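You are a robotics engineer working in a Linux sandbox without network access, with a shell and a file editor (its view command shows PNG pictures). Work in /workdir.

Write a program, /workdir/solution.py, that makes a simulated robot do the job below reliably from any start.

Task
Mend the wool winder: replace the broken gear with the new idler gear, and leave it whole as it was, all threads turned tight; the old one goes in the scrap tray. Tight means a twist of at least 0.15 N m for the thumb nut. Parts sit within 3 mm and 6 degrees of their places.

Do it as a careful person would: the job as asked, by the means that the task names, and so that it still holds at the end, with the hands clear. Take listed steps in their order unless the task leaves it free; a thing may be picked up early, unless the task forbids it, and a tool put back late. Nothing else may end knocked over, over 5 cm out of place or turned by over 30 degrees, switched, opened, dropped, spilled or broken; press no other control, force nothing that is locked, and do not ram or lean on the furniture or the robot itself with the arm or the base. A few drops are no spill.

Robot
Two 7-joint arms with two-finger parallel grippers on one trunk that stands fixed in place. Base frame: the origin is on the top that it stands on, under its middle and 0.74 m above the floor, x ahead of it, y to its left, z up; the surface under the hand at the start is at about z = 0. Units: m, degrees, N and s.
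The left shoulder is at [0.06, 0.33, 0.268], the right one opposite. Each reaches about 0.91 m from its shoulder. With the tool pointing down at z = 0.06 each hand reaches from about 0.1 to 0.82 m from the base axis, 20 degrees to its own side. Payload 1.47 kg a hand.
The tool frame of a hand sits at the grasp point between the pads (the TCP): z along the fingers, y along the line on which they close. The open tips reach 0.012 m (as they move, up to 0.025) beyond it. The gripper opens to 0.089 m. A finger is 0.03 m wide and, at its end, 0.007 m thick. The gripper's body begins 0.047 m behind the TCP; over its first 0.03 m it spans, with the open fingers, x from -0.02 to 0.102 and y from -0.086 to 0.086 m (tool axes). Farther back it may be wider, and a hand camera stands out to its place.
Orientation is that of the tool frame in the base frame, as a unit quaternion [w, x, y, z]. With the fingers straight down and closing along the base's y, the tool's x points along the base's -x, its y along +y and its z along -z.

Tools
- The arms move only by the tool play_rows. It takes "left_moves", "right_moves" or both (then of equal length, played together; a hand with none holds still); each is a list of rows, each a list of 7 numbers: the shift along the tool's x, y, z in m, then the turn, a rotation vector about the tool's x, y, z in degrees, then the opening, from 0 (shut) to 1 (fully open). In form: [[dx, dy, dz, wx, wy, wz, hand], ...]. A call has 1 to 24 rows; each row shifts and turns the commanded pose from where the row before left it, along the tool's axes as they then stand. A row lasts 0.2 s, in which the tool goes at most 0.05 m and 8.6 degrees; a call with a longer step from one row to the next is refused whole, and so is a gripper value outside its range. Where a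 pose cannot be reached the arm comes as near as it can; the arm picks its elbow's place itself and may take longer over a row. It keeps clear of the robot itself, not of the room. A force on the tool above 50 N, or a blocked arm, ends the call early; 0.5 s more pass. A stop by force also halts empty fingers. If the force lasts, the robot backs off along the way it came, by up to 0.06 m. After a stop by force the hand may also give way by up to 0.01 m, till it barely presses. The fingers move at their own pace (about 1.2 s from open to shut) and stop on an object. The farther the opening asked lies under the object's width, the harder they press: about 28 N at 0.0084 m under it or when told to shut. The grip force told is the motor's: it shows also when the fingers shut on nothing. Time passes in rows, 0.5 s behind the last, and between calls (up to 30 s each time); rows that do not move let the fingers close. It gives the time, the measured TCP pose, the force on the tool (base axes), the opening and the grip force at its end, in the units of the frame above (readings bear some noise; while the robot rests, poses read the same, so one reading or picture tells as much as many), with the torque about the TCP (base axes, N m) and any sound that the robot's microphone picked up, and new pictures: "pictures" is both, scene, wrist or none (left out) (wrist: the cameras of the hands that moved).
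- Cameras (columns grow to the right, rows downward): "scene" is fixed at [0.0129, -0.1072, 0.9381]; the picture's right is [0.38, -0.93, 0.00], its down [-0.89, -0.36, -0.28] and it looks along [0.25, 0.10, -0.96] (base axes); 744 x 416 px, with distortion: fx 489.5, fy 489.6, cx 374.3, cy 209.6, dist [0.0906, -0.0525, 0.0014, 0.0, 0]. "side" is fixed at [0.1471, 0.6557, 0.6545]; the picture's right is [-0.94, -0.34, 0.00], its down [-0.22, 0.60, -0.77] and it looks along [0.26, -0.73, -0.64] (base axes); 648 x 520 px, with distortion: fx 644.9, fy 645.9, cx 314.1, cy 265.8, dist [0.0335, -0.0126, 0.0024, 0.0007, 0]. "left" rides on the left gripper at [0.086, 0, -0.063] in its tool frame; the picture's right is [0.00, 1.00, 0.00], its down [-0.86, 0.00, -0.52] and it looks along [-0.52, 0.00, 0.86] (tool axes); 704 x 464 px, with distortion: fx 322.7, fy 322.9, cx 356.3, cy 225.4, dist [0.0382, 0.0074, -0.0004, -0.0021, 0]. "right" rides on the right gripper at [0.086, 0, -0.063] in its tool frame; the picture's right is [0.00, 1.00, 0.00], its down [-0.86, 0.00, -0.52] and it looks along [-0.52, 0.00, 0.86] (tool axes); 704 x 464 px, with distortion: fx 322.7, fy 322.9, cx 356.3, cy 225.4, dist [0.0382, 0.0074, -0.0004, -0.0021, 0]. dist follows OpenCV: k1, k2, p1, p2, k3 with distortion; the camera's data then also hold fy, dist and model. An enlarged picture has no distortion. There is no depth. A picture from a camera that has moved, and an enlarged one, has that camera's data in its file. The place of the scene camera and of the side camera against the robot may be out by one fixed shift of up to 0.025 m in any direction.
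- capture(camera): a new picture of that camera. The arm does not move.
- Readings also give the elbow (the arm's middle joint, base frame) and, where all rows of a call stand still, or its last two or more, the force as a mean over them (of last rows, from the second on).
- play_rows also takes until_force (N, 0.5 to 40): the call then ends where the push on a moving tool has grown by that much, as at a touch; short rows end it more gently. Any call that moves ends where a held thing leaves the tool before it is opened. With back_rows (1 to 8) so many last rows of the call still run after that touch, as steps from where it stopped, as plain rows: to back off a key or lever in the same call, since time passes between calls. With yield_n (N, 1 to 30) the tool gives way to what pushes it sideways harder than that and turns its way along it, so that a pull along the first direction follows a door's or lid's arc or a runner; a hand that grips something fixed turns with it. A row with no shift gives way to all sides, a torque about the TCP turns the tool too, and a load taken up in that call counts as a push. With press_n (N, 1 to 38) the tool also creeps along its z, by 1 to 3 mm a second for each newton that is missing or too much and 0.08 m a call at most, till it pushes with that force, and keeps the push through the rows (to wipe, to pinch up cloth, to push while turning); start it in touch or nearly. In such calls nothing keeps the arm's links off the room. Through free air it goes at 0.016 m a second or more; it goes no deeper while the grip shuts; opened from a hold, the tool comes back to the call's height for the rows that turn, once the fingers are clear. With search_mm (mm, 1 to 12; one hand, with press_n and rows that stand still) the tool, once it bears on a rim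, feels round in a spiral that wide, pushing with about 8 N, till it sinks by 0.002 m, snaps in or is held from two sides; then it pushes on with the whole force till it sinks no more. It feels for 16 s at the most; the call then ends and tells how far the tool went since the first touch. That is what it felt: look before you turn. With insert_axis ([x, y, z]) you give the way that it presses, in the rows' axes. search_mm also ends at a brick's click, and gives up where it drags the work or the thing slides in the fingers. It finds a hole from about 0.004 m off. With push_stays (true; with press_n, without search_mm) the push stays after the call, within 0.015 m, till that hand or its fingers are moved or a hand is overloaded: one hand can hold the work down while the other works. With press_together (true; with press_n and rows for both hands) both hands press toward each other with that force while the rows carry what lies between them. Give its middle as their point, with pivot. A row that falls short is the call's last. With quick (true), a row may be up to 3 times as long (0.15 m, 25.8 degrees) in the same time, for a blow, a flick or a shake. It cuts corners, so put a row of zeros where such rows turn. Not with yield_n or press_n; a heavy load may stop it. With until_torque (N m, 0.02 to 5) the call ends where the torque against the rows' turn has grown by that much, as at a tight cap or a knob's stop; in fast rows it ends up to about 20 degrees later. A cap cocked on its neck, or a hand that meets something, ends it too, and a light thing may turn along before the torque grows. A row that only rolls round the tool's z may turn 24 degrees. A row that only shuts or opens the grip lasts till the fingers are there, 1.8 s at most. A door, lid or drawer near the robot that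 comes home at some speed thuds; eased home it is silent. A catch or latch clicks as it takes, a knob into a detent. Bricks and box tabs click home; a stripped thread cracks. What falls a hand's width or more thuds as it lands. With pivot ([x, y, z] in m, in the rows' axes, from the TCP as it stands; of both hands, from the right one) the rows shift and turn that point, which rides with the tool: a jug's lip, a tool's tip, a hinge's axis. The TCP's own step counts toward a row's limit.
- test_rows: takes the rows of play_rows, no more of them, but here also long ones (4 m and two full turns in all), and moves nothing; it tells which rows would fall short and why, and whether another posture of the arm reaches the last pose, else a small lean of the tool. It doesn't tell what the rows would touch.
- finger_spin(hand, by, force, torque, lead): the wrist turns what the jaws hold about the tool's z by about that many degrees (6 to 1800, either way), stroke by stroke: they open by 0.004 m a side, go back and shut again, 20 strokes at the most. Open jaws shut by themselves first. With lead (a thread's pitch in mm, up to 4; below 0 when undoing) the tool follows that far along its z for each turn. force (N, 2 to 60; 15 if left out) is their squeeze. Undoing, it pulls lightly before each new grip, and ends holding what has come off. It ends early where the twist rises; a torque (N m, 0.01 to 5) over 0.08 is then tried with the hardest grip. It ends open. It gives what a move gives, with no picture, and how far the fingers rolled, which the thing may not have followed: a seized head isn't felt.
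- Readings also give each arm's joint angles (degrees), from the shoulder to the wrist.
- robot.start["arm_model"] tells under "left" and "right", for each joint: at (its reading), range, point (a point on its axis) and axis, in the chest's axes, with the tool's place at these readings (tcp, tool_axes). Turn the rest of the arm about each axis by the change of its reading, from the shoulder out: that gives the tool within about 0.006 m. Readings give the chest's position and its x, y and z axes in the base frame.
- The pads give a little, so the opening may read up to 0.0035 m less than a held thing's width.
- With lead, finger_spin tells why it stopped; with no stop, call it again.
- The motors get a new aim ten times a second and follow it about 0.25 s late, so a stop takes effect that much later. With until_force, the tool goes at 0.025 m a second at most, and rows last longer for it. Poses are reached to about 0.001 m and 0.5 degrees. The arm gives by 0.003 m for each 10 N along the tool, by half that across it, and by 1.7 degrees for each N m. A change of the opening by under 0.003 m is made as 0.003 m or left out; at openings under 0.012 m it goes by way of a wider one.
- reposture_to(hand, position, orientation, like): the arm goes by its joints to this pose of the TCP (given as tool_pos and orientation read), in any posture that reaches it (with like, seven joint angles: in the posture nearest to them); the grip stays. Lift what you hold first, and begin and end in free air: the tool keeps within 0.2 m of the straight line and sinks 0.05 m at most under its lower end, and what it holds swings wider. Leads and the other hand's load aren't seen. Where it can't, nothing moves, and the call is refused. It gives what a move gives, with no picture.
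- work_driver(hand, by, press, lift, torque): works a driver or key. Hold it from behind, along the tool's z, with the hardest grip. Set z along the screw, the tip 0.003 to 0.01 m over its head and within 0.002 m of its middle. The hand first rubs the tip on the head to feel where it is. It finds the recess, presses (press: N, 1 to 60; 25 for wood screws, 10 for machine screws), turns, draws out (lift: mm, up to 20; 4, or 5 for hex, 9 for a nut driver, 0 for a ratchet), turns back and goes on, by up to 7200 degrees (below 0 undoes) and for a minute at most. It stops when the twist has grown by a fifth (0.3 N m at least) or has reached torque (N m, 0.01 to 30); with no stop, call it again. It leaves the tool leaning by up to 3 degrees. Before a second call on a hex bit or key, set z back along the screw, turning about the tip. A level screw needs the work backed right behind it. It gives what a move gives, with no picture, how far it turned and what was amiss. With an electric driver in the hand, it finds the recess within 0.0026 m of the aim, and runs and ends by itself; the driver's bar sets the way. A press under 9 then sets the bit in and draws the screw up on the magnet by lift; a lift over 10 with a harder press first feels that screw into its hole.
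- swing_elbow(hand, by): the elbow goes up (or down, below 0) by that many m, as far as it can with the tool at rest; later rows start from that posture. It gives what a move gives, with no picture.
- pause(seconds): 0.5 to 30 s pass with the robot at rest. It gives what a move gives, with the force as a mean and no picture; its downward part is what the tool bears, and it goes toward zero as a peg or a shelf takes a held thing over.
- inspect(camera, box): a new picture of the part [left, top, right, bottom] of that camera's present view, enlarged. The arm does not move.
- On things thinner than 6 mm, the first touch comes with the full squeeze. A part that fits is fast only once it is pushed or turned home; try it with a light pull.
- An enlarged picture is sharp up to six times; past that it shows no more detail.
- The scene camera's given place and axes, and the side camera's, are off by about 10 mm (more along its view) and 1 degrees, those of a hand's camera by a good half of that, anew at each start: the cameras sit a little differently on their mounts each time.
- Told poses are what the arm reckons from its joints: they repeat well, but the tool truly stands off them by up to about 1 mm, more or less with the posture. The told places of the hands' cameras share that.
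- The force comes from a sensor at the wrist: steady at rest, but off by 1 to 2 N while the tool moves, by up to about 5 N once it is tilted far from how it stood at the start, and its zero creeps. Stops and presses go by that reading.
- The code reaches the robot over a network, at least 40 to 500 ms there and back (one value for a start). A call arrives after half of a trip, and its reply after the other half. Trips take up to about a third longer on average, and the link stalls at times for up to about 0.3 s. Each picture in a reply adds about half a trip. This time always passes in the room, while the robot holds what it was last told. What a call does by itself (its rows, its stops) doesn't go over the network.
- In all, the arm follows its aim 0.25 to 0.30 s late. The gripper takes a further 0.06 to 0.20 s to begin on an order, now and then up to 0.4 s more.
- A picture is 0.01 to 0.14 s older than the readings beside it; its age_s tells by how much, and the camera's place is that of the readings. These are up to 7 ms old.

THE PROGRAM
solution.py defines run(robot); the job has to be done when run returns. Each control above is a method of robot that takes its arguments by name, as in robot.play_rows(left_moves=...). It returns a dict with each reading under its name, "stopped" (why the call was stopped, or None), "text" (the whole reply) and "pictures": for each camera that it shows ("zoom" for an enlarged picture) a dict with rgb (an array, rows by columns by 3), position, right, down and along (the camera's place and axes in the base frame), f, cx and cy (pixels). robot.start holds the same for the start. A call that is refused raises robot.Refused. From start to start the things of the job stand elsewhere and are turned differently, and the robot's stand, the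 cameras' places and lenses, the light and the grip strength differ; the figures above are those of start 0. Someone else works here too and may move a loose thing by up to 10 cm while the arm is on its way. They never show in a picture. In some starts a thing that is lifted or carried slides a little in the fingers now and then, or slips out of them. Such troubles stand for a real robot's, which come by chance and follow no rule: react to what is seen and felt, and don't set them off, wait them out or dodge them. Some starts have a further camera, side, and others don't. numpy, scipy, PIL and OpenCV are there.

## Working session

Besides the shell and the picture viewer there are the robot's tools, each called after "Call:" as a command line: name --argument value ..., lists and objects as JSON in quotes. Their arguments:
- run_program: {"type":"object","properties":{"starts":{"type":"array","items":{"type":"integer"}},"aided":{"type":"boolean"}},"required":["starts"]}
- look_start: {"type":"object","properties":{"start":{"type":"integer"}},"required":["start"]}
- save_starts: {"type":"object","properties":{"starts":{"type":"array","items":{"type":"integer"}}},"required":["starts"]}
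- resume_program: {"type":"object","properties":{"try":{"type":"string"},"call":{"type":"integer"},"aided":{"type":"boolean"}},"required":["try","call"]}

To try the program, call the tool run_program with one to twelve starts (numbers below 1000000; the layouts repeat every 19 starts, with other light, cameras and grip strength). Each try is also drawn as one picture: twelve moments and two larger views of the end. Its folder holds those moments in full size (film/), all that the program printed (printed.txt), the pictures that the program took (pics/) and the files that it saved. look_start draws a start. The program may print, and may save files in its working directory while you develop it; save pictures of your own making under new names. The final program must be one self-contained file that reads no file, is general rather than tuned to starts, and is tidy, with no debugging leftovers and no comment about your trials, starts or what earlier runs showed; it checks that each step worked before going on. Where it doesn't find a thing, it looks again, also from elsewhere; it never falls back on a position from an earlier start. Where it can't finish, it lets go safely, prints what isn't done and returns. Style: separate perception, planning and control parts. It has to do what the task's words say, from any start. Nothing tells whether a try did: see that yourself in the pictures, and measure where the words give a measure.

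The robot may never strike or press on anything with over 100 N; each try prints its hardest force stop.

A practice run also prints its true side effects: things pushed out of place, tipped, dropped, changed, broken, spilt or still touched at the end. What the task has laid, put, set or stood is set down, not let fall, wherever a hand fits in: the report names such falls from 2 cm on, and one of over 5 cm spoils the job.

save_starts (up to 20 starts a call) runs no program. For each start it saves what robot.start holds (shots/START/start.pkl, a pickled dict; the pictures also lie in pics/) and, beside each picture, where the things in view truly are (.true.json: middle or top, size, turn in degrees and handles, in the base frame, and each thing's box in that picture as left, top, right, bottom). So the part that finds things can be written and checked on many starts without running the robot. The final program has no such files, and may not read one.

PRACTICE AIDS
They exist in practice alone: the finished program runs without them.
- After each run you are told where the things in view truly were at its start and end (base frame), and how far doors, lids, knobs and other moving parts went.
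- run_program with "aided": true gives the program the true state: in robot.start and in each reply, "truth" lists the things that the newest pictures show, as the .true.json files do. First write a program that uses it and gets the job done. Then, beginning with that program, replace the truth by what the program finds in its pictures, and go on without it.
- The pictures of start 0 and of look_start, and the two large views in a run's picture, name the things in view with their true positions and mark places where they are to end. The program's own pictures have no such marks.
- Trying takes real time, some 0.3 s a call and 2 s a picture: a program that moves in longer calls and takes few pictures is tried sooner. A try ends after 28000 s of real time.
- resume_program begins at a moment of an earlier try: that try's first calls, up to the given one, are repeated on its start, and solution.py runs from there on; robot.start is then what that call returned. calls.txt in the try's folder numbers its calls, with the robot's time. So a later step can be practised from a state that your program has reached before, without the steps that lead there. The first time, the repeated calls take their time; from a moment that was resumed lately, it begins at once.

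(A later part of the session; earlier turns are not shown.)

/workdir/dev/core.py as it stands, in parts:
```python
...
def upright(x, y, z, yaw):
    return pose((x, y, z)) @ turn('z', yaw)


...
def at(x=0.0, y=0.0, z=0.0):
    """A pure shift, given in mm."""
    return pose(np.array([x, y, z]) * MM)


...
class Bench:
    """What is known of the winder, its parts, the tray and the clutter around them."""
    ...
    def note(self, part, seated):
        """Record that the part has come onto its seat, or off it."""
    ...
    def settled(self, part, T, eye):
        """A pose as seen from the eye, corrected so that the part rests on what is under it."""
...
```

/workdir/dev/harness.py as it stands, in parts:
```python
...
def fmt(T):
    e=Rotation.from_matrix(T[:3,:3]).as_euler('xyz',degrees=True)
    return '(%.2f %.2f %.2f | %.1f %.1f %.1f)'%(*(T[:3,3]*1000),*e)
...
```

Call:
run_program --starts '[1011,1012,1013,1014,1015,1016,1017,1018,1019,1020]'

```text
start 1011: the program ran to its end; ended at 735 s after 328 calls; force stops 0; side effects: none; picture: runs/052_start1011/film.png
truly, at the start (base frame, m): drive gear middle [0.265, -0.055, 0.043], turned -90.0 degrees; spindle gear middle [0.265, -0.139, 0.042], turned -90.0 degrees; idler gear middle [0.07, 0.084, 0.006], turned 139.0 degrees; bridge plate middle [0.265, -0.091, 0.036], turned -90.0 degrees; thumb nut middle [0.265, -0.103, 0.048], turned -90.0 degrees; crank middle [0.265, -0.041, 0.077], turned -90.0 degrees; winding cone middle [0.265, -0.143, 0.104], turned -90.0 degrees; broken gear middle [0.265, -0.103, 0.024], turned -90.0 degrees; dish top [0.201, -0.347, 0.004], turned -56.0 degrees; wool winder leaflet middle [0.468, -0.05, 0.133], turned -102.0 degrees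; scrap tray middle [0.201, -0.347, 0.009], turned -56.0 degrees; finial middle [0.255, 0.24, 0.015], turned -180.0 degrees
truly, at the end (base frame, m): drive gear middle [0.265, -0.055, 0.043], turned -90.0 degrees; spindle gear middle [0.265, -0.139, 0.042], turned -90.0 degrees; idler gear middle [0.265, -0.103, 0.024], turned -110.0 degrees; bridge plate middle [0.265, -0.092, 0.036], turned -90.0 degrees; thumb nut middle [0.265, -0.103, 0.047], turned 80.0 degrees; crank middle [0.265, -0.042, 0.077], turned -90.0 degrees; winding cone middle [0.265, -0.143, 0.104], turned -90.0 degrees; broken gear middle [0.2, -0.348, 0.01], turned 165.0 degrees; dish top [0.201, -0.347, 0.004], turned -56.0 degrees; dress form foot middle [0.235, 0.5, 0.013], turned -90.0 degrees; dress form leaflet middle [0.524, 0.5, 0.133], turned -90.0 degrees; bust section middle [0.308, 0.35, 0.04], turned -100.0 degrees; waist section middle [0.165, 0.63, 0.013], turned -105.0 degrees; padded arm middle [0.173, 0.384, 0.007], turned -86.0 degrees; scrap tray middle [0.201, -0.347, 0.009], turned -56.0 degrees
The winder is mended, and the broken gear is in the scrap tray.

start 1012: the program ran to its end; ended at 652 s after 321 calls; force stops 0; side effects: none; picture: runs/052_start1012/film.png
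truly, at the start (base frame, m): drive gear middle [0.265, 0.045, 0.043], turned -90.0 degrees; idler gear middle [0.278, 0.18, 0.006], turned -167.0 degrees; bridge plate middle [0.265, 0.009, 0.036], turned -90.0 degrees; thumb nut middle [0.265, -0.003, 0.048], turned -90.0 degrees; crank middle [0.265, 0.058, 0.077], turned -90.0 degrees; winding cone middle [0.265, -0.043, 0.104], turned -90.0 degrees; broken gear middle [0.265, -0.003, 0.024], turned -90.0 degrees; dish top [0.162, -0.181, 0.004], turned -117.0 degrees; wool winder leaflet middle [0.484, -0.014, 0.133], turned -96.0 degrees; finial middle [0.255, 0.34, 0.015], turned 180.0 degrees; bust section middle [0.308, 0.45, 0.04], turned -100.0 degrees; padded arm middle [0.172, 0.404, 0.007], turned -93.0 degrees; scrap tray middle [0.162, -0.181, 0.009], turned -117.0 degrees
truly, at the end (base frame, m): drive gear middle [0.265, 0.045, 0.043], turned -92.0 degrees; idler gear middle [0.265, -0.003, 0.024], turned -130.0 degrees; bridge plate middle [0.266, 0.009, 0.036], turned -90.0 degrees; thumb nut middle [0.265, -0.003, 0.047], turned 70.0 degrees; crank middle [0.266, 0.059, 0.077], turned -92.0 degrees; winding cone middle [0.265, -0.043, 0.104], turned -92.0 degrees; broken gear middle [0.162, -0.181, 0.01], turned 15.0 degrees; dish top [0.162, -0.181, 0.004], turned -117.0 degrees; bust section middle [0.308, 0.45, 0.04], turned -100.0 degrees; dress form foot middle [0.235, 0.6, 0.013], turned -90.0 degrees; padded arm middle [0.174, 0.484, 0.007], turned -86.0 degrees; dress form leaflet middle [0.524, 0.6, 0.133], turned -90.0 degrees; finial middle [0.255, 0.34, 0.015], turned 180.0 degrees
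The winder is mended, and the broken gear is in the scrap tray.

start 1013: the program ran to its end; ended at 672 s after 319 calls; force stops 0; side effects: none; picture: runs/052_start1013/film.png
truly, at the start (base frame, m): drive gear middle [0.315, -0.005, 0.043], turned -90.0 degrees; spindle gear middle [0.315, -0.089, 0.042], turned -90.0 degrees; idler gear middle [0.191, 0.174, 0.006], turned -99.0 degrees; bridge plate middle [0.315, -0.041, 0.036], turned -90.0 degrees; thumb nut middle [0.315, -0.053, 0.048], turned -90.0 degrees; crank middle [0.315, 0.008, 0.077], turned -90.0 degrees; winding cone middle [0.315, -0.093, 0.104], turned -90.0 degrees; broken gear middle [0.315, -0.053, 0.024], turned -90.0 degrees; dish top [0.178, -0.152, 0.004], turned -53.0 degrees; wool winder leaflet middle [0.531, 0.003, 0.133], turned -82.0 degrees; scrap tray middle [0.178, -0.152, 0.009], turned -53.0 degrees; finial middle [0.305, 0.29, 0.015], turned 180.0 degrees
truly, at the end (base frame, m): drive gear middle [0.315, -0.005, 0.043], turned -91.0 degrees; spindle gear middle [0.315, -0.089, 0.042], turned -90.0 degrees; idler gear middle [0.315, -0.053, 0.024], turned -69.0 degrees; bridge plate middle [0.315, -0.042, 0.036], turned -90.0 degrees; thumb nut middle [0.315, -0.053, 0.047], turned 48.0 degrees; crank middle [0.315, 0.008, 0.077], turned -91.0 degrees; winding cone middle [0.315, -0.093, 0.104], turned -91.0 degrees; broken gear middle [0.18, -0.153, 0.01], turned 165.0 degrees; dish top [0.178, -0.152, 0.004], turned -53.0 degrees; dress form foot middle [0.285, 0.55, 0.013], turned -90.0 degrees; bust section middle [0.358, 0.4, 0.04], turned -100.0 degrees; padded arm middle [0.223, 0.434, 0.007], turned -86.0 degrees; hip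 section middle [0.335, 0.69, 0.023], turned -78.0 degrees; waist section middle [0.215, 0.68, 0.013], turned -105.0 degrees; padded arm middle [0.222, 0.354, 0.007], turned -93.0 degrees; dress form leaflet middle [0.574, 0.55, 0.133], turned -90.0 degrees
The winder is mended, and the broken gear is in the scrap tray.

start 1014: the program ran to its end; ended at 725 s after 311 calls; force stops 0; side effects: none; picture: runs/052_start1014/film.png
truly, at the start (base frame, m): drive gear middle [0.315, 0.045, 0.043], turned -90.0 degrees; idler gear middle [0.286, 0.208, 0.006], turned -130.0 degrees; bridge plate middle [0.315, 0.009, 0.036], turned -90.0 degrees; thumb nut middle [0.315, -0.003, 0.048], turned -90.0 degrees; crank middle [0.315, 0.058, 0.077], turned -90.0 degrees; winding cone middle [0.315, -0.043, 0.104], turned -90.0 degrees; broken gear middle [0.315, -0.003, 0.024], turned -90.0 degrees; dish top [0.258, -0.268, 0.004], turned -85.0 degrees; wool winder leaflet middle [0.526, -0.048, 0.133], turned -93.0 degrees; scrap tray middle [0.258, -0.268, 0.009], turned -85.0 degrees; finial middle [0.305, 0.34, 0.015], turned 180.0 degrees; bust section middle [0.358, 0.45, 0.04], turned -100.0 degrees; padded arm middle [0.222, 0.404, 0.007], turned -93.0 degrees
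truly, at the end (base frame, m): drive gear middle [0.315, 0.045, 0.043], turned -91.0 degrees; idler gear middle [0.315, -0.003, 0.024], turned -110.0 degrees; bridge plate middle [0.315, 0.009, 0.036], turned -90.0 degrees; thumb nut middle [0.315, -0.003, 0.047], turned -68.0 degrees; crank middle [0.315, 0.059, 0.077], turned -91.0 degrees; winding cone middle [0.315, -0.043, 0.104], turned -90.0 degrees; broken gear middle [0.257, -0.268, 0.01], turned 165.0 degrees; dish top [0.258, -0.268, 0.004], turned -85.0 degrees; bust section middle [0.358, 0.45, 0.04], turned -100.0 degrees; padded arm middle [0.224, 0.484, 0.007], turned -86.0 degrees; dress form foot middle [0.285, 0.6, 0.013], turned -90.0 degrees; padded arm middle [0.222, 0.404, 0.007], turned -93.0 degrees; finial middle [0.305, 0.34, 0.015], turned 180.0 degrees; dress form leaflet middle [0.574, 0.6, 0.133], turned -90.0 degrees; hip section middle [0.335, 0.74, 0.023], turned -78.0 degrees; waist section middle [0.215, 0.73, 0.013], turned -105.0 degrees
The winder is mended, and the broken gear is in the scrap tray.

start 1015: the program ran to its end; ended at 799 s after 413 calls; force stops 0; side effects: none; picture: runs/052_start1015/film.png
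truly, at the start (base frame, m): drive gear middle [0.315, 0.095, 0.043], turned -90.0 degrees; spindle gear middle [0.315, 0.011, 0.042], turned -90.0 degrees; idler gear middle [0.068, 0.189, 0.006], turned 30.0 degrees; bridge plate middle [0.315, 0.059, 0.036], turned -90.0 degrees; thumb nut middle [0.315, 0.047, 0.048], turned -90.0 degrees; crank middle [0.315, 0.108, 0.077], turned -90.0 degrees; winding cone middle [0.315, 0.007, 0.104], turned -90.0 degrees; broken gear middle [0.315, 0.047, 0.024], turned -90.0 degrees; dish top [0.238, -0.181, 0.004], turned -86.0 degrees; wool winder leaflet middle [0.487, 0.084, 0.133], turned -90.0 degrees; scrap tray middle [0.238, -0.181, 0.009], turned -86.0 degrees; finial middle [0.305, 0.39, 0.015], turned 180.0 degrees
truly, at the end (base frame, m): drive gear middle [0.315, 0.095, 0.043], turned -90.0 degrees; spindle gear middle [0.315, 0.011, 0.042], turned -90.0 degrees; idler gear middle [0.315, 0.047, 0.024], turned 30.0 degrees; bridge plate middle [0.315, 0.06, 0.036], turned -90.0 degrees; thumb nut middle [0.315, 0.047, 0.047], turned 30.0 degrees; crank middle [0.315, 0.109, 0.077], turned -91.0 degrees; winding cone middle [0.315, 0.007, 0.104], turned -91.0 degrees; broken gear middle [0.239, -0.182, 0.01], turned -135.0 degrees; dish top [0.238, -0.181, 0.004], turned -86.0 degrees; bust section middle [0.358, 0.5, 0.04], turned -100.0 degrees; padded arm middle [0.224, 0.534, 0.007], turned -86.0 degrees; padded arm middle [0.222, 0.454, 0.007], turned -93.0 degrees; finial middle [0.305, 0.39, 0.015], turned 180.0 degrees; dress form foot middle [0.285, 0.65, 0.013], turned -90.0 degrees
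Setback: the cone slipped out of the fingers.
The winder is mended, and the broken gear is in the scrap tray.

start 1016: the program ran to its end; ended at 653 s after 310 calls; force stops 0; side effects: none; picture: runs/052_start1016/film.png
truly, at the start (base frame, m): drive gear middle [0.315, 0.095, 0.043], turned -90.0 degrees; idler gear middle [0.198, 0.182, 0.006], turned 51.0 degrees; bridge plate middle [0.315, 0.059, 0.036], turned -90.0 degrees; thumb nut middle [0.315, 0.047, 0.048], turned -90.0 degrees; crank middle [0.315, 0.109, 0.077], turned -90.0 degrees; winding cone middle [0.315, 0.007, 0.104], turned -90.0 degrees; broken gear middle [0.315, 0.047, 0.024], turned -90.0 degrees; dish top [0.246, -0.152, 0.004], turned -86.0 degrees; wool winder leaflet middle [0.542, 0.025, 0.133], turned -81.0 degrees; scrap tray middle [0.246, -0.152, 0.009], turned -86.0 degrees; finial middle [0.305, 0.39, 0.015], turned -180.0 degrees; bust section middle [0.358, 0.5, 0.04], turned -100.0 degrees; padded arm middle [0.222, 0.454, 0.007], turned -93.0 degrees
truly, at the end (base frame, m): drive gear middle [0.315, 0.095, 0.043], turned -91.0 degrees; idler gear middle [0.315, 0.047, 0.024], turned 90.0 degrees; bridge plate middle [0.315, 0.06, 0.036], turned -90.0 degrees; thumb nut middle [0.315, 0.047, 0.047], turned -43.0 degrees; crank middle [0.315, 0.109, 0.077], turned -91.0 degrees; winding cone middle [0.315, 0.007, 0.104], turned -91.0 degrees; broken gear middle [0.245, -0.153, 0.01], turned 136.0 degrees; dish top [0.246, -0.152, 0.004], turned -86.0 degrees; bust section middle [0.358, 0.5, 0.04], turned -100.0 degrees; padded arm middle [0.223, 0.534, 0.007], turned -86.0 degrees; padded arm middle [0.222, 0.454, 0.007],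 turned -93.0 degrees; finial middle [0.305, 0.39, 0.015], turned -180.0 degrees; dress form foot middle [0.285, 0.65, 0.013], turned -90.0 degrees
The winder is mended, and the broken gear is in the scrap tray.

start 1017: the program ran to its end; ended at 628 s after 313 calls; force stops 0; side effects: none; picture: runs/052_start1017/film.png
truly, at the start (base frame, m): drive gear middle [0.365, -0.005, 0.043], turned -90.0 degrees; spindle gear middle [0.365, -0.089, 0.042], turned -90.0 degrees; idler gear middle [0.423, 0.091, 0.006], turned -148.0 degrees; bridge plate middle [0.365, -0.041, 0.036], turned -90.0 degrees; thumb nut middle [0.365, -0.053, 0.048], turned -90.0 degrees; crank middle [0.365, 0.008, 0.077], turned -90.0 degrees; winding cone middle [0.365, -0.093, 0.104], turned -90.0 degrees; broken gear middle [0.365, -0.053, 0.024], turned -90.0 degrees; dish top [0.228, -0.204, 0.004], turned -59.0 degrees; wool winder leaflet middle [0.6, -0.07, 0.133], turned -93.0 degrees; scrap tray middle [0.228, -0.204, 0.009], turned -59.0 degrees; finial middle [0.355, 0.29, 0.015], turned 180.0 degrees; padded arm middle [0.272, 0.354, 0.007], turned -93.0 degrees; bust section middle [0.408, 0.4, 0.04], turned -100.0 degrees
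truly, at the end (base frame, m): drive gear middle [0.365, -0.005, 0.043], turned -90.0 degrees; spindle gear middle [0.365, -0.089, 0.042], turned -90.0 degrees; idler gear middle [0.365, -0.053, 0.024], turned -110.0 degrees; bridge plate middle [0.364, -0.041, 0.036], turned -90.0 degrees; thumb nut middle [0.365, -0.053, 0.047], turned 28.0 degrees; crank middle [0.365, 0.008, 0.077], turned -90.0 degrees; winding cone middle [0.365, -0.093, 0.104], turned -90.0 degrees; broken gear middle [0.231, -0.206, 0.01], turned -104.0 degrees; dish top [0.228, -0.204, 0.004], turned -59.0 degrees; dress form foot middle [0.335, 0.55, 0.013], turned -90.0 degrees; padded arm middle [0.273, 0.434, 0.007], turned -86.0 degrees; bust section middle [0.408, 0.4, 0.04], turned -100.0 degrees; waist section middle [0.265, 0.68, 0.013], turned -105.0 degrees; padded arm middle [0.272, 0.354, 0.007], turned -93.0 degrees; hip section middle [0.385, 0.69, 0.023], turned -78.0 degrees; square pole middle [0.395, 0.8, 0.12], turned -90.0 degrees
The winder is mended, and the broken gear is in the scrap tray.

start 1018: the program ran to its end; ended at 599 s after 304 calls; force stops 0; side effects: none; picture: runs/052_start1018/film.png
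truly, at the start (base frame, m): drive gear middle [0.365, 0.145, 0.043], turned -90.0 degrees; spindle gear middle [0.365, 0.061, 0.042], turned -90.0 degrees; idler gear middle [0.222, 0.164, 0.006], turned -121.0 degrees; bridge plate middle [0.365, 0.109, 0.036], turned -90.0 degrees; thumb nut middle [0.365, 0.097, 0.048], turned -90.0 degrees; crank middle [0.365, 0.159, 0.077], turned -90.0 degrees; winding cone middle [0.365, 0.057, 0.104], turned -90.0 degrees; broken gear middle [0.365, 0.097, 0.024], turned -90.0 degrees; dish top [0.251, -0.128, 0.004], turned -72.0 degrees; wool winder leaflet middle [0.518, 0.164, 0.133], turned -87.0 degrees; finial middle [0.355, 0.44, 0.015], turned -180.0 degrees; bust section middle [0.408, 0.55, 0.04], turned -100.0 degrees; padded arm middle [0.272, 0.504, 0.007], turned -93.0 degrees; scrap tray middle [0.251, -0.128, 0.009], turned -72.0 degrees
truly, at the end (base frame, m): drive gear middle [0.365, 0.145, 0.043], turned -90.0 degrees; spindle gear middle [0.365, 0.061, 0.042], turned -90.0 degrees; idler gear middle [0.206, 0.167, 0.006], turned -136.0 degrees; bridge plate middle [0.266, 0.08, 0.005], turned -75.0 degrees; thumb nut middle [0.354, -0.101, 0.007], turned -49.0 degrees; crank middle [0.231, 0.034, 0.019], turned -103.0 degrees; winding cone middle [0.439, -0.163, 0.048], turned -90.0 degrees; broken gear middle [0.365, 0.097, 0.024], turned -90.0 degrees; dish top [0.251, -0.128, 0.004], turned -72.0 degrees; padded arm middle [0.272, 0.504, 0.007], turned -93.0 degrees; bust section middle [0.408, 0.55, 0.04], turned -100.0 degrees; padded arm middle [0.273, 0.584, 0.007], turned -86.0 degrees; finial middle [0.355, 0.44, 0.015], turned -180.0 degrees; dress form foot middle [0.335, 0.7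, 0.013], turned -90.0 degrees
Setback: the bridge plate slipped out of the fingers.
Setback: the bridge plate was moved.
Setback: the bridge plate was moved.
Setback: the bridge plate doesn't stay in one place.
Setback: the bridge plate doesn't stay in one place.
Setback: the bridge plate doesn't stay in one place.
Setback: the bridge plate doesn't stay in one place.
Not done: take off the bridge plate; put the broken gear in the scrap tray; fit the new gear; fit the bridge plate; fit the thumb nut; fit the crank; fit the cone; see that the broken gear is still in the tray; take the hands away.

start 1019: the program ran to its end; ended at 750 s after 326 calls; force stops 0; side effects: none; picture: runs/052_start1019/film.png
truly, at the start (base frame, m): drive gear middle [0.315, -0.005, 0.043], turned -90.0 degrees; idler gear middle [0.256, 0.12, 0.006], turned -175.0 degrees; bridge plate middle [0.315, -0.041, 0.036], turned -90.0 degrees; thumb nut middle [0.315, -0.053, 0.048], turned -90.0 degrees; crank middle [0.315, 0.008, 0.077], turned -90.0 degrees; winding cone middle [0.315, -0.093, 0.104], turned -90.0 degrees; broken gear middle [0.315, -0.053, 0.024], turned -90.0 degrees; dish top [0.328, -0.262, 0.004], turned -85.0 degrees; wool winder leaflet middle [0.532, -0.106, 0.133], turned -95.0 degrees; finial middle [0.305, 0.29, 0.015], turned 180.0 degrees; scrap tray middle [0.328, -0.262, 0.009], turned -85.0 degrees; bust section middle [0.358, 0.4, 0.04], turned -100.0 degrees; padded arm middle [0.222, 0.354, 0.007], turned -93.0 degrees
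truly, at the end (base frame, m): drive gear middle [0.315, -0.005, 0.043], turned -91.0 degrees; idler gear middle [0.315, -0.053, 0.024], turned -171.0 degrees; bridge plate middle [0.315, -0.041, 0.036], turned -90.0 degrees; thumb nut middle [0.315, -0.053, 0.047], turned 2.0 degrees; crank middle [0.315, 0.008, 0.077], turned -90.0 degrees; winding cone middle [0.315, -0.093, 0.104], turned -91.0 degrees; broken gear middle [0.328, -0.263, 0.01], turned -133.0 degrees; dish top [0.328, -0.262, 0.004], turned -85.0 degrees; dress form foot middle [0.285, 0.55, 0.013], turned -90.0 degrees; bust section middle [0.358, 0.4, 0.04], turned -100.0 degrees; padded arm middle [0.223, 0.434, 0.007], turned -86.0 degrees; hip section middle [0.335, 0.69, 0.023], turned -78.0 degrees; waist section middle [0.215, 0.68, 0.013], turned -105.0 degrees; square pole middle [0.345, 0.8, 0.12], turned -90.0 degrees; padded arm middle [0.222, 0.354, 0.007], turned -93.0 degrees; dress form leaflet middle [0.574, 0.55, 0.133], turned -90.0 degrees
Setback: the bridge plate stops 3 mm above its seat.
The winder is mended, and the broken gear is in the scrap tray.

start 1020: the program ran to its end; ended at 617 s after 320 calls; force stops 0; side effects: none; picture: runs/052_start1020/film.png
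truly, at the start (base frame, m): drive gear middle [0.365, 0.045, 0.043], turned -90.0 degrees; idler gear middle [0.185, 0.271, 0.006], turned -157.0 degrees; bridge plate middle [0.365, 0.009, 0.036], turned -90.0 degrees; thumb nut middle [0.365, -0.003, 0.048], turned -90.0 degrees; crank middle [0.365, 0.058, 0.077], turned -90.0 degrees; winding cone middle [0.365, -0.043, 0.104], turned -90.0 degrees; broken gear middle [0.365, -0.003, 0.024], turned -90.0 degrees; dish top [0.331, -0.212, 0.004], turned -84.0 degrees; wool winder leaflet middle [0.575, -0.129, 0.133], turned -96.0 degrees; scrap tray middle [0.331, -0.212, 0.009], turned -84.0 degrees; finial middle [0.355, 0.34, 0.015], turned 180.0 degrees
truly, at the end (base frame, m): drive gear middle [0.365, 0.045, 0.043], turned -92.0 degrees; idler gear middle [0.365, -0.003, 0.024], turned -110.0 degrees; bridge plate middle [0.365, 0.009, 0.036], turned -90.0 degrees; thumb nut middle [0.365, -0.003, 0.047], turned -12.0 degrees; crank middle [0.365, 0.058, 0.077], turned -91.0 degrees; winding cone middle [0.365, -0.043, 0.104], turned -90.0 degrees; broken gear middle [0.332, -0.211, 0.01], turned -135.0 degrees; dish top [0.331, -0.212, 0.004], turned -84.0 degrees; padded arm middle [0.274, 0.484, 0.007], turned -86.0 degrees; bust section middle [0.408, 0.45, 0.04], turned -100.0 degrees; dress form foot middle [0.335, 0.6, 0.013], turned -90.0 degrees; padded arm middle [0.272, 0.404, 0.007], turned -93.0 degrees; finial middle [0.355, 0.34, 0.015], turned 180.0 degrees; waist section middle [0.265, 0.73, 0.013], turned -105.0 degrees
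The winder is mended, and the broken gear is in the scrap tray.
```

```bash
cd /workdir; cp solution.py dev/sol052.py; ls runs/052_start1018/pics | tr '\n' ' '; echo; sed -n 95,175p runs/052_start1018/calls.txt | awk '{printf "%s:%s:%s  ",$1,$2,substr($4,1,4)}'; cat dev/mont.py
```

```text
000_left.json 000_left.png 000_right.json 000_right.png 000_scene.json 000_scene.png 000_side.json 000_side.png 008_right.json 008_right.png 012_right.json 012_right.png 016_right.json 016_right.png 019_right.json 019_right.png 023_right.json 023_right.png 028_right.json 028_right.png 029_zoom.json 029_zoom.png 030_zoom.json 030_zoom.png 036_right.json 036_right.png 040_zoom.json 040_zoom.png 053_zoom.json 053_zoom.png 058_zoom.json 058_zoom.png 071_zoom.json 071_zoom.png 075_zoom.json 075_zoom.png 151_zoom.json 151_zoom.png 154_zoom.json 154_zoom.png 165_right.json 165_right.png 166_zoom.json 166_zoom.png 170_zoom.json 170_zoom.png 171_right.json 171_right.png 172_zoom.json 172_zoom.png 175_zoom.json 175_zoom.png 177_zoom.json 177_zoom.png 182_right.json 182_right.png 183_zoom.json 183_zoom.png 188_zoom.json 188_zoom.png 189_right.json 189_right.png 190_zoom.json 190_zoom.png 193_zoom.json 193_zoom.png 194_right.json 194_right.png 195_zoom.json 195_zoom.png 198_zoom.json 198_zoom.png 199_right.json 199_right.png 200_zoom.json 200_zoom.png 203_zoom.json 203_zoom.png 204_right.json 204_right.png 205_zoom.json 205_zoom.png 208_zoom.json 208_zoom.png 213_right.json 213_right.png 214_zoom.json 214_zoom.png 219_zoom.json 219_zoom.png 223_zoom.json 223_zoom.png 224_right.json 224_right.png 225_zoom.json 225_zoom.png 230_zoom.json 230_zoom.png 231_right.json 231_right.png 232_zoom.json 232_zoom.png 236_zoom.json 236_zoom.png 237_right.json 237_right.png 238_zoom.json 238_zoom.png 243_zoom.json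 243_zoom.png 244_right.json 244_right.png 245_zoom.json 245_zoom.png 250_zoom.json 250_zoom.png 251_right.json 251_right.png 252_zoom.json 252_zoom.png 257_zoom.json 257_zoom.png 258_right.json 258_right.png 259_zoom.json 259_zoom.png 263_zoom.json 263_zoom.png 264_right.json 264_right.png 265_zoom.json 265_zoom.png 269_zoom.json 269_zoom.png 270_right.json 270_right.png 271_zoom.json 271_zoom.png 276_zoom.json 276_zoom.png 277_right.json 277_right.png 278_zoom.json 278_zoom.png 283_zoom.json 283_zoom.png 284_right.json 284_right.png 285_zoom.json 285_zoom.png 290_zoom.json 290_zoom.png 291_right.json 291_right.png 292_zoom.json 292_zoom.png 296_zoom.json 296_zoom.png 297_right.json 297_right.png 298_zoom.json 298_zoom.png 302_zoom.json 302_zoom.png 303_right.json 303_right.png 304_zoom.json 304_zoom.png 309_zoom.json 309_zoom.png 310_right.json 310_right.png 311_zoom.json 311_zoom.png 316_zoom.json 316_zoom.png 317_right.json 317_right.png 318_zoom.json 318_zoom.png 323_zoom.json 323_zoom.png 324_right.json 324_right.png 325_zoom.json 325_zoom.png 329_zoom.json 329_zoom.png 330_right.json 330_right.png 331_zoom.json 331_zoom.png 335_zoom.json 335_zoom.png 336_right.json 336_right.png 337_zoom.json 337_zoom.png 342_zoom.json 342_zoom.png 343_right.json 343_right.png 344_zoom.json 344_zoom.png 
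95:199.6:play  96:200.5:play  97:202.8:play  98:209.0:play  99:210.4:play  100:211.3:play  101:213.6:play  102:219.9:play  103:221.2:play  104:222.1:play  105:224.2:play  106:231.0:play  107:232.6:play  108:233.4:play  109:235.8:play  110:241.8:play  111:243.7:play  112:244.6:play  113:246.9:play  114:248.1:test  115:252.1:play  116:254.0:play  117:257.1:play  118:258.6:play  119:262.1:play  120:262.2:insp  121:262.6:test  122:266.1:play  123:266.2:insp  124:270.1:play  125:271.6:play  126:274.7:play  127:275.6:test  128:277.0:play  129:280.3:play  130:280.5:test  131:285.6:play  132:287.4:swin  133:287.5:capt  134:288.7:insp  135:291.6:test  136:297.1:play  137:297.2:insp  138:297.5:capt  139:298.4:insp  140:300.7:test  141:302.2:play  142:302.3:insp  143:306.4:play  144:306.5:insp  145:310.0:play  146:310.2:test  147:314.3:play  148:314.4:capt  149:315.5:insp  150:318.9:test  151:324.4:play  152:326.5:play  153:326.7:insp  154:326.9:capt  155:327.7:insp  156:329.9:test  157:332.0:play  158:332.2:insp  159:332.4:capt  160:333.1:insp  161:335.3:test  162:337.0:play  163:337.1:insp  164:337.4:capt  165:338.1:insp  166:340.1:test  167:341.8:play  168:341.9:insp  169:342.2:capt  170:343.1:insp  171:349.1:play  172:349.2:insp  173:352.7:play  174:352.9:test  175:358.4:play  import cv2,numpy as np,sys
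def mont(files,out,cols=3,w=660,labels=None):
    ims=[]
    for i,f in enumerate(files):
        im=cv2.imread(f) if isinstance(f,str) else f
        if im is None: im=np.zeros((100,100,3),np.uint8)
        h=int(im.shape[0]*w/im.shape[1]); im=cv2.resize(im,(w,h),interpolation=cv2.INTER_AREA if w<im.shape[1] else cv2.INTER_CUBIC)
        l=labels[i] if labels else (f if isinstance(f,str) else str(i))
        cv2.putText(im,l[-40:],(4,14),0,0.45,(0,255,255),1)
        ims.append(im)
    H=max(i.shape[0] for i in ims)
    ims=[np.pad(i,((0,H-i.shape[0]),(0,0),(0,0))) for i in ims]
    while len(ims)%cols: ims.append(np.zeros_like(ims[0]))
    cv2.imwrite(out,np.vstack([np.hstack(ims[i:i+cols]) for i in range(0,len(ims),cols)]))
if __name__=='__main__':
    mont(sys.argv[4:],sys.argv[1],int(sys.argv[2]),int(sys.argv[3]))
```

View /workdir/runs/052_start1018/film.png

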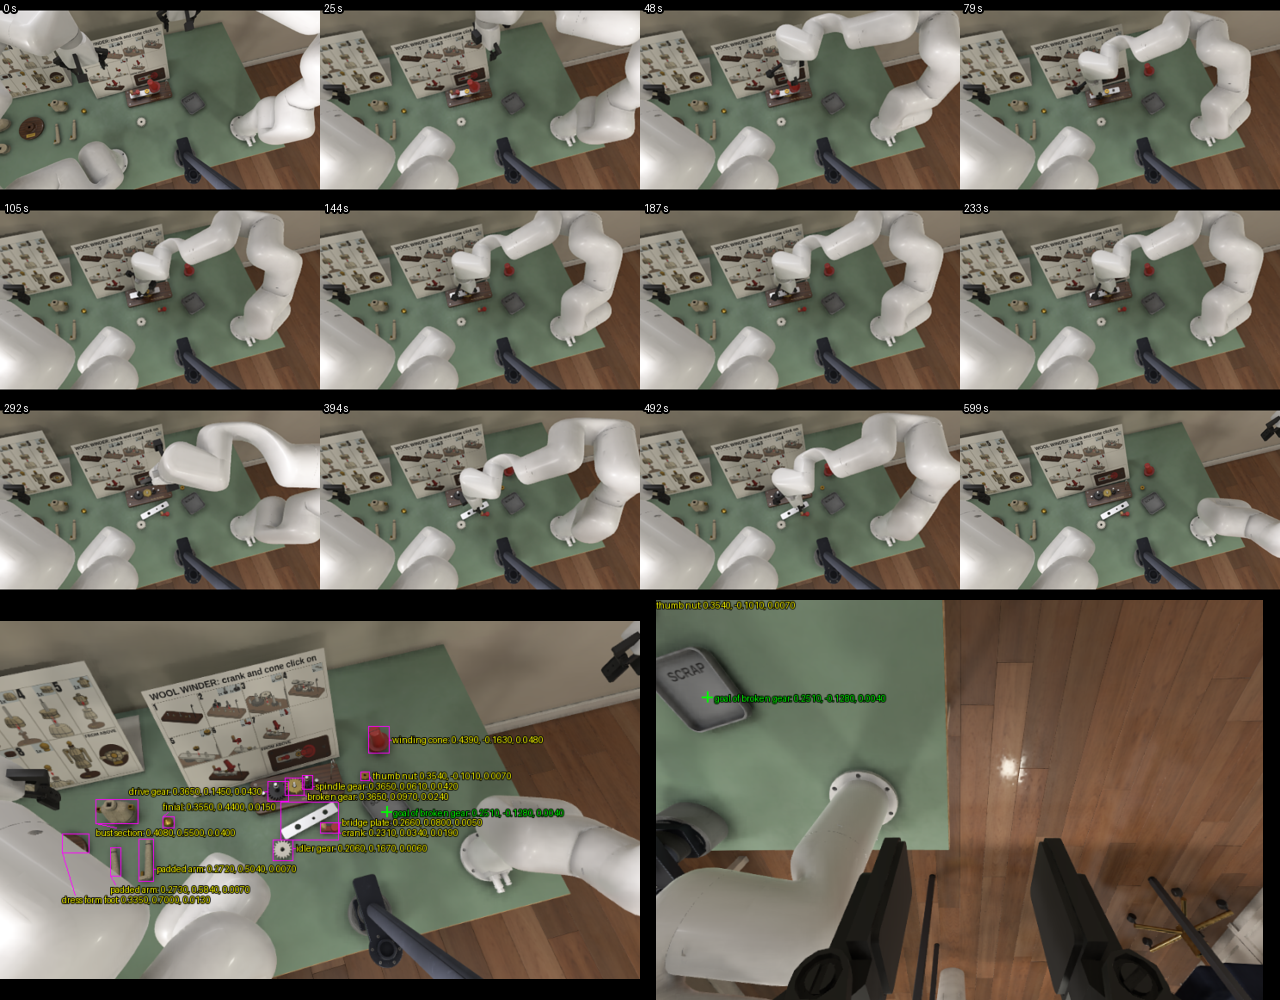

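```bash
cd /workdir; P=runs/052_start1018/pics; python3 dev/mont.py dev/m.png 3 440 $P/166_zoom.png $P/170_zoom.png $P/172_zoom.png $P/175_zoom.png $P/177_zoom.png $P/188_zoom.png $P/193_zoom.png $P/208_zoom.png $P/223_zoom.png
```

```text
(no output)
```

View /workdir/dev/m.png

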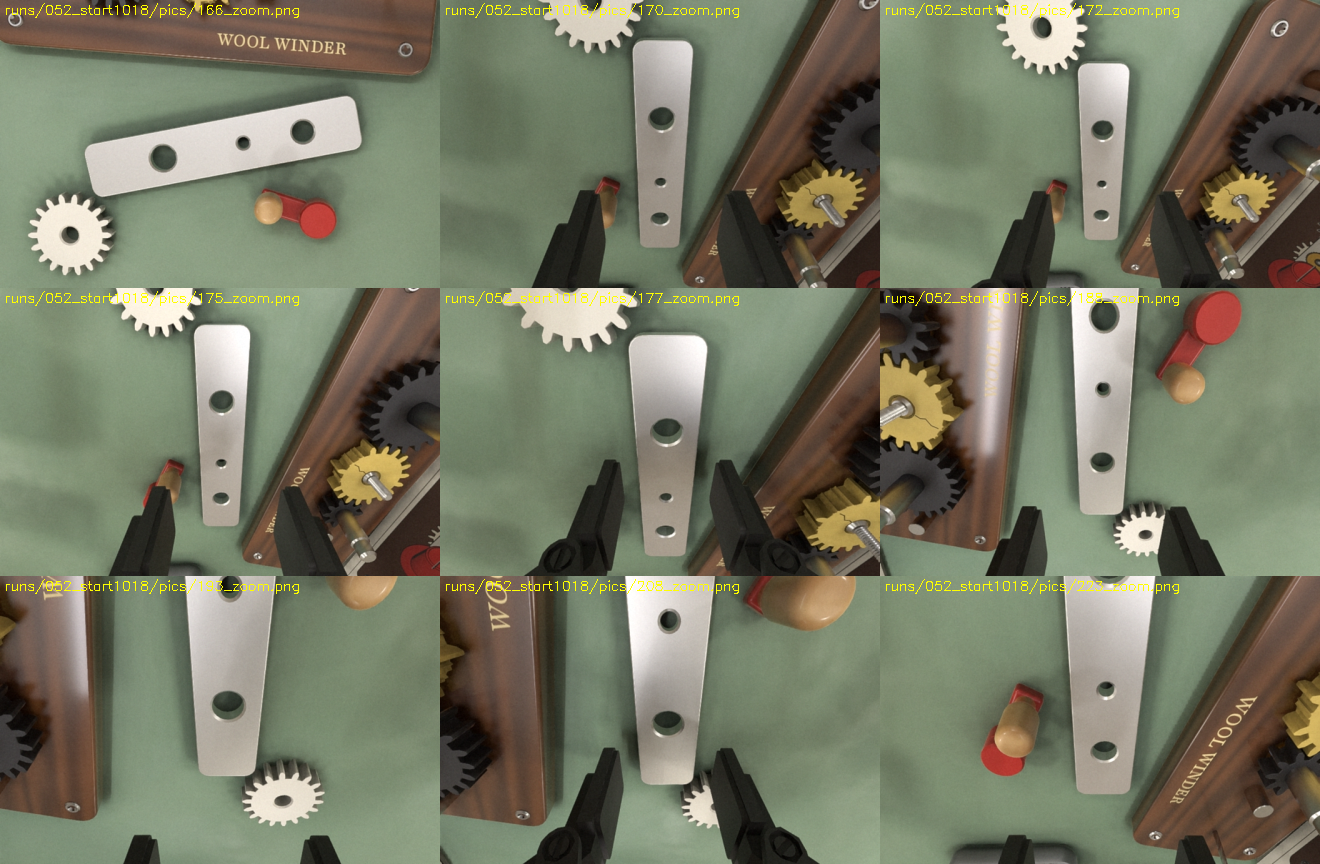

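```bash
cd /workdir/dev; cat drops.py; cat > t23.py <<'EOF'
from ov import *
b=Bench(); b.winder.pose=upright(0.365,0.097,0,90)
for p in b.parts[:4]: b.note(p,False)
b.clutter[:]=0
plate=b.parts[3]; b.parts[5].pose=upright(0.222,0.164,0,0)
T=upright(0.266,0.08,0,105)@at(-12)
S=b.settled(plate,T,np.array([0.25,0.05,0.3])); print(fmt(T),fmt(S))
print([(p.name,round(p.shape.radius,3)) for p in b.parts])
EOF
python3 t23.py
```

```text
"""dev only: deliberate drops"""
from harness import *
from functools import partial
def drop(job,P,name,pitch,height,place=None,yaw=None,roll=0):
    part=[p for p in job.bench.parts if p.name==name][0]
    hand=job.take_upright(part)
    if place is None:
        cs=rank(job.bench,spot_choices(job.bench,hand,hand)); cs=[c for c in cs if distance(flat(c.pose),hand.shoulder[:2])>0.36] or cs; place=flat(cs[0].pose)
    for w,sg in ((0,1),(90,1),(-90,1),(0,-1),(90,-1),(-90,-1)):
        T=pointing_down((*place,0.2),hand.facing((*place,0),w) if yaw is None else yaw,sg*pitch)@turn('x',roll)
        T=shifted(T,[*(np.array(place)-flat(T@hand.hold)),height-part.shape.bottom(T@hand.hold)])
        if job.crew.travel(hand,T): break
    else: raise Exception('no drop pose')
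    hand.forget_load(); hand.set_opening(0.088); hand.play(hand.rows_by(UP*0.1)+hand.still(4))
    P.capture(camera='scene'); t=P.truth[NAMES.get(name,name)]; log('DROPPED',name,t['centre'],t.get('yaw'),t.get('tilt')); print('dropped',name,t['centre'],t.get('tilt'))
def recover(job,name):
    part=[p for p in job.bench.parts if p.name==name][0]
    job.set_down(job.take_upright(part))
def part(job,name): return [p for p in job.bench.parts if p.name==name][0]
(269.11 68.41 0.00 | 0.0 0.0 105.0) (268.35 67.68 11.90 | 0.0 0.0 105.0)
[('cone', np.float64(0.054)), ('crank', np.float64(0.031)), ('thumb nut', np.float64(0.014)), ('bridge plate', np.float64(0.082)), ('broken gear', np.float64(0.026)), ('new gear', np.float64(0.026))]
```

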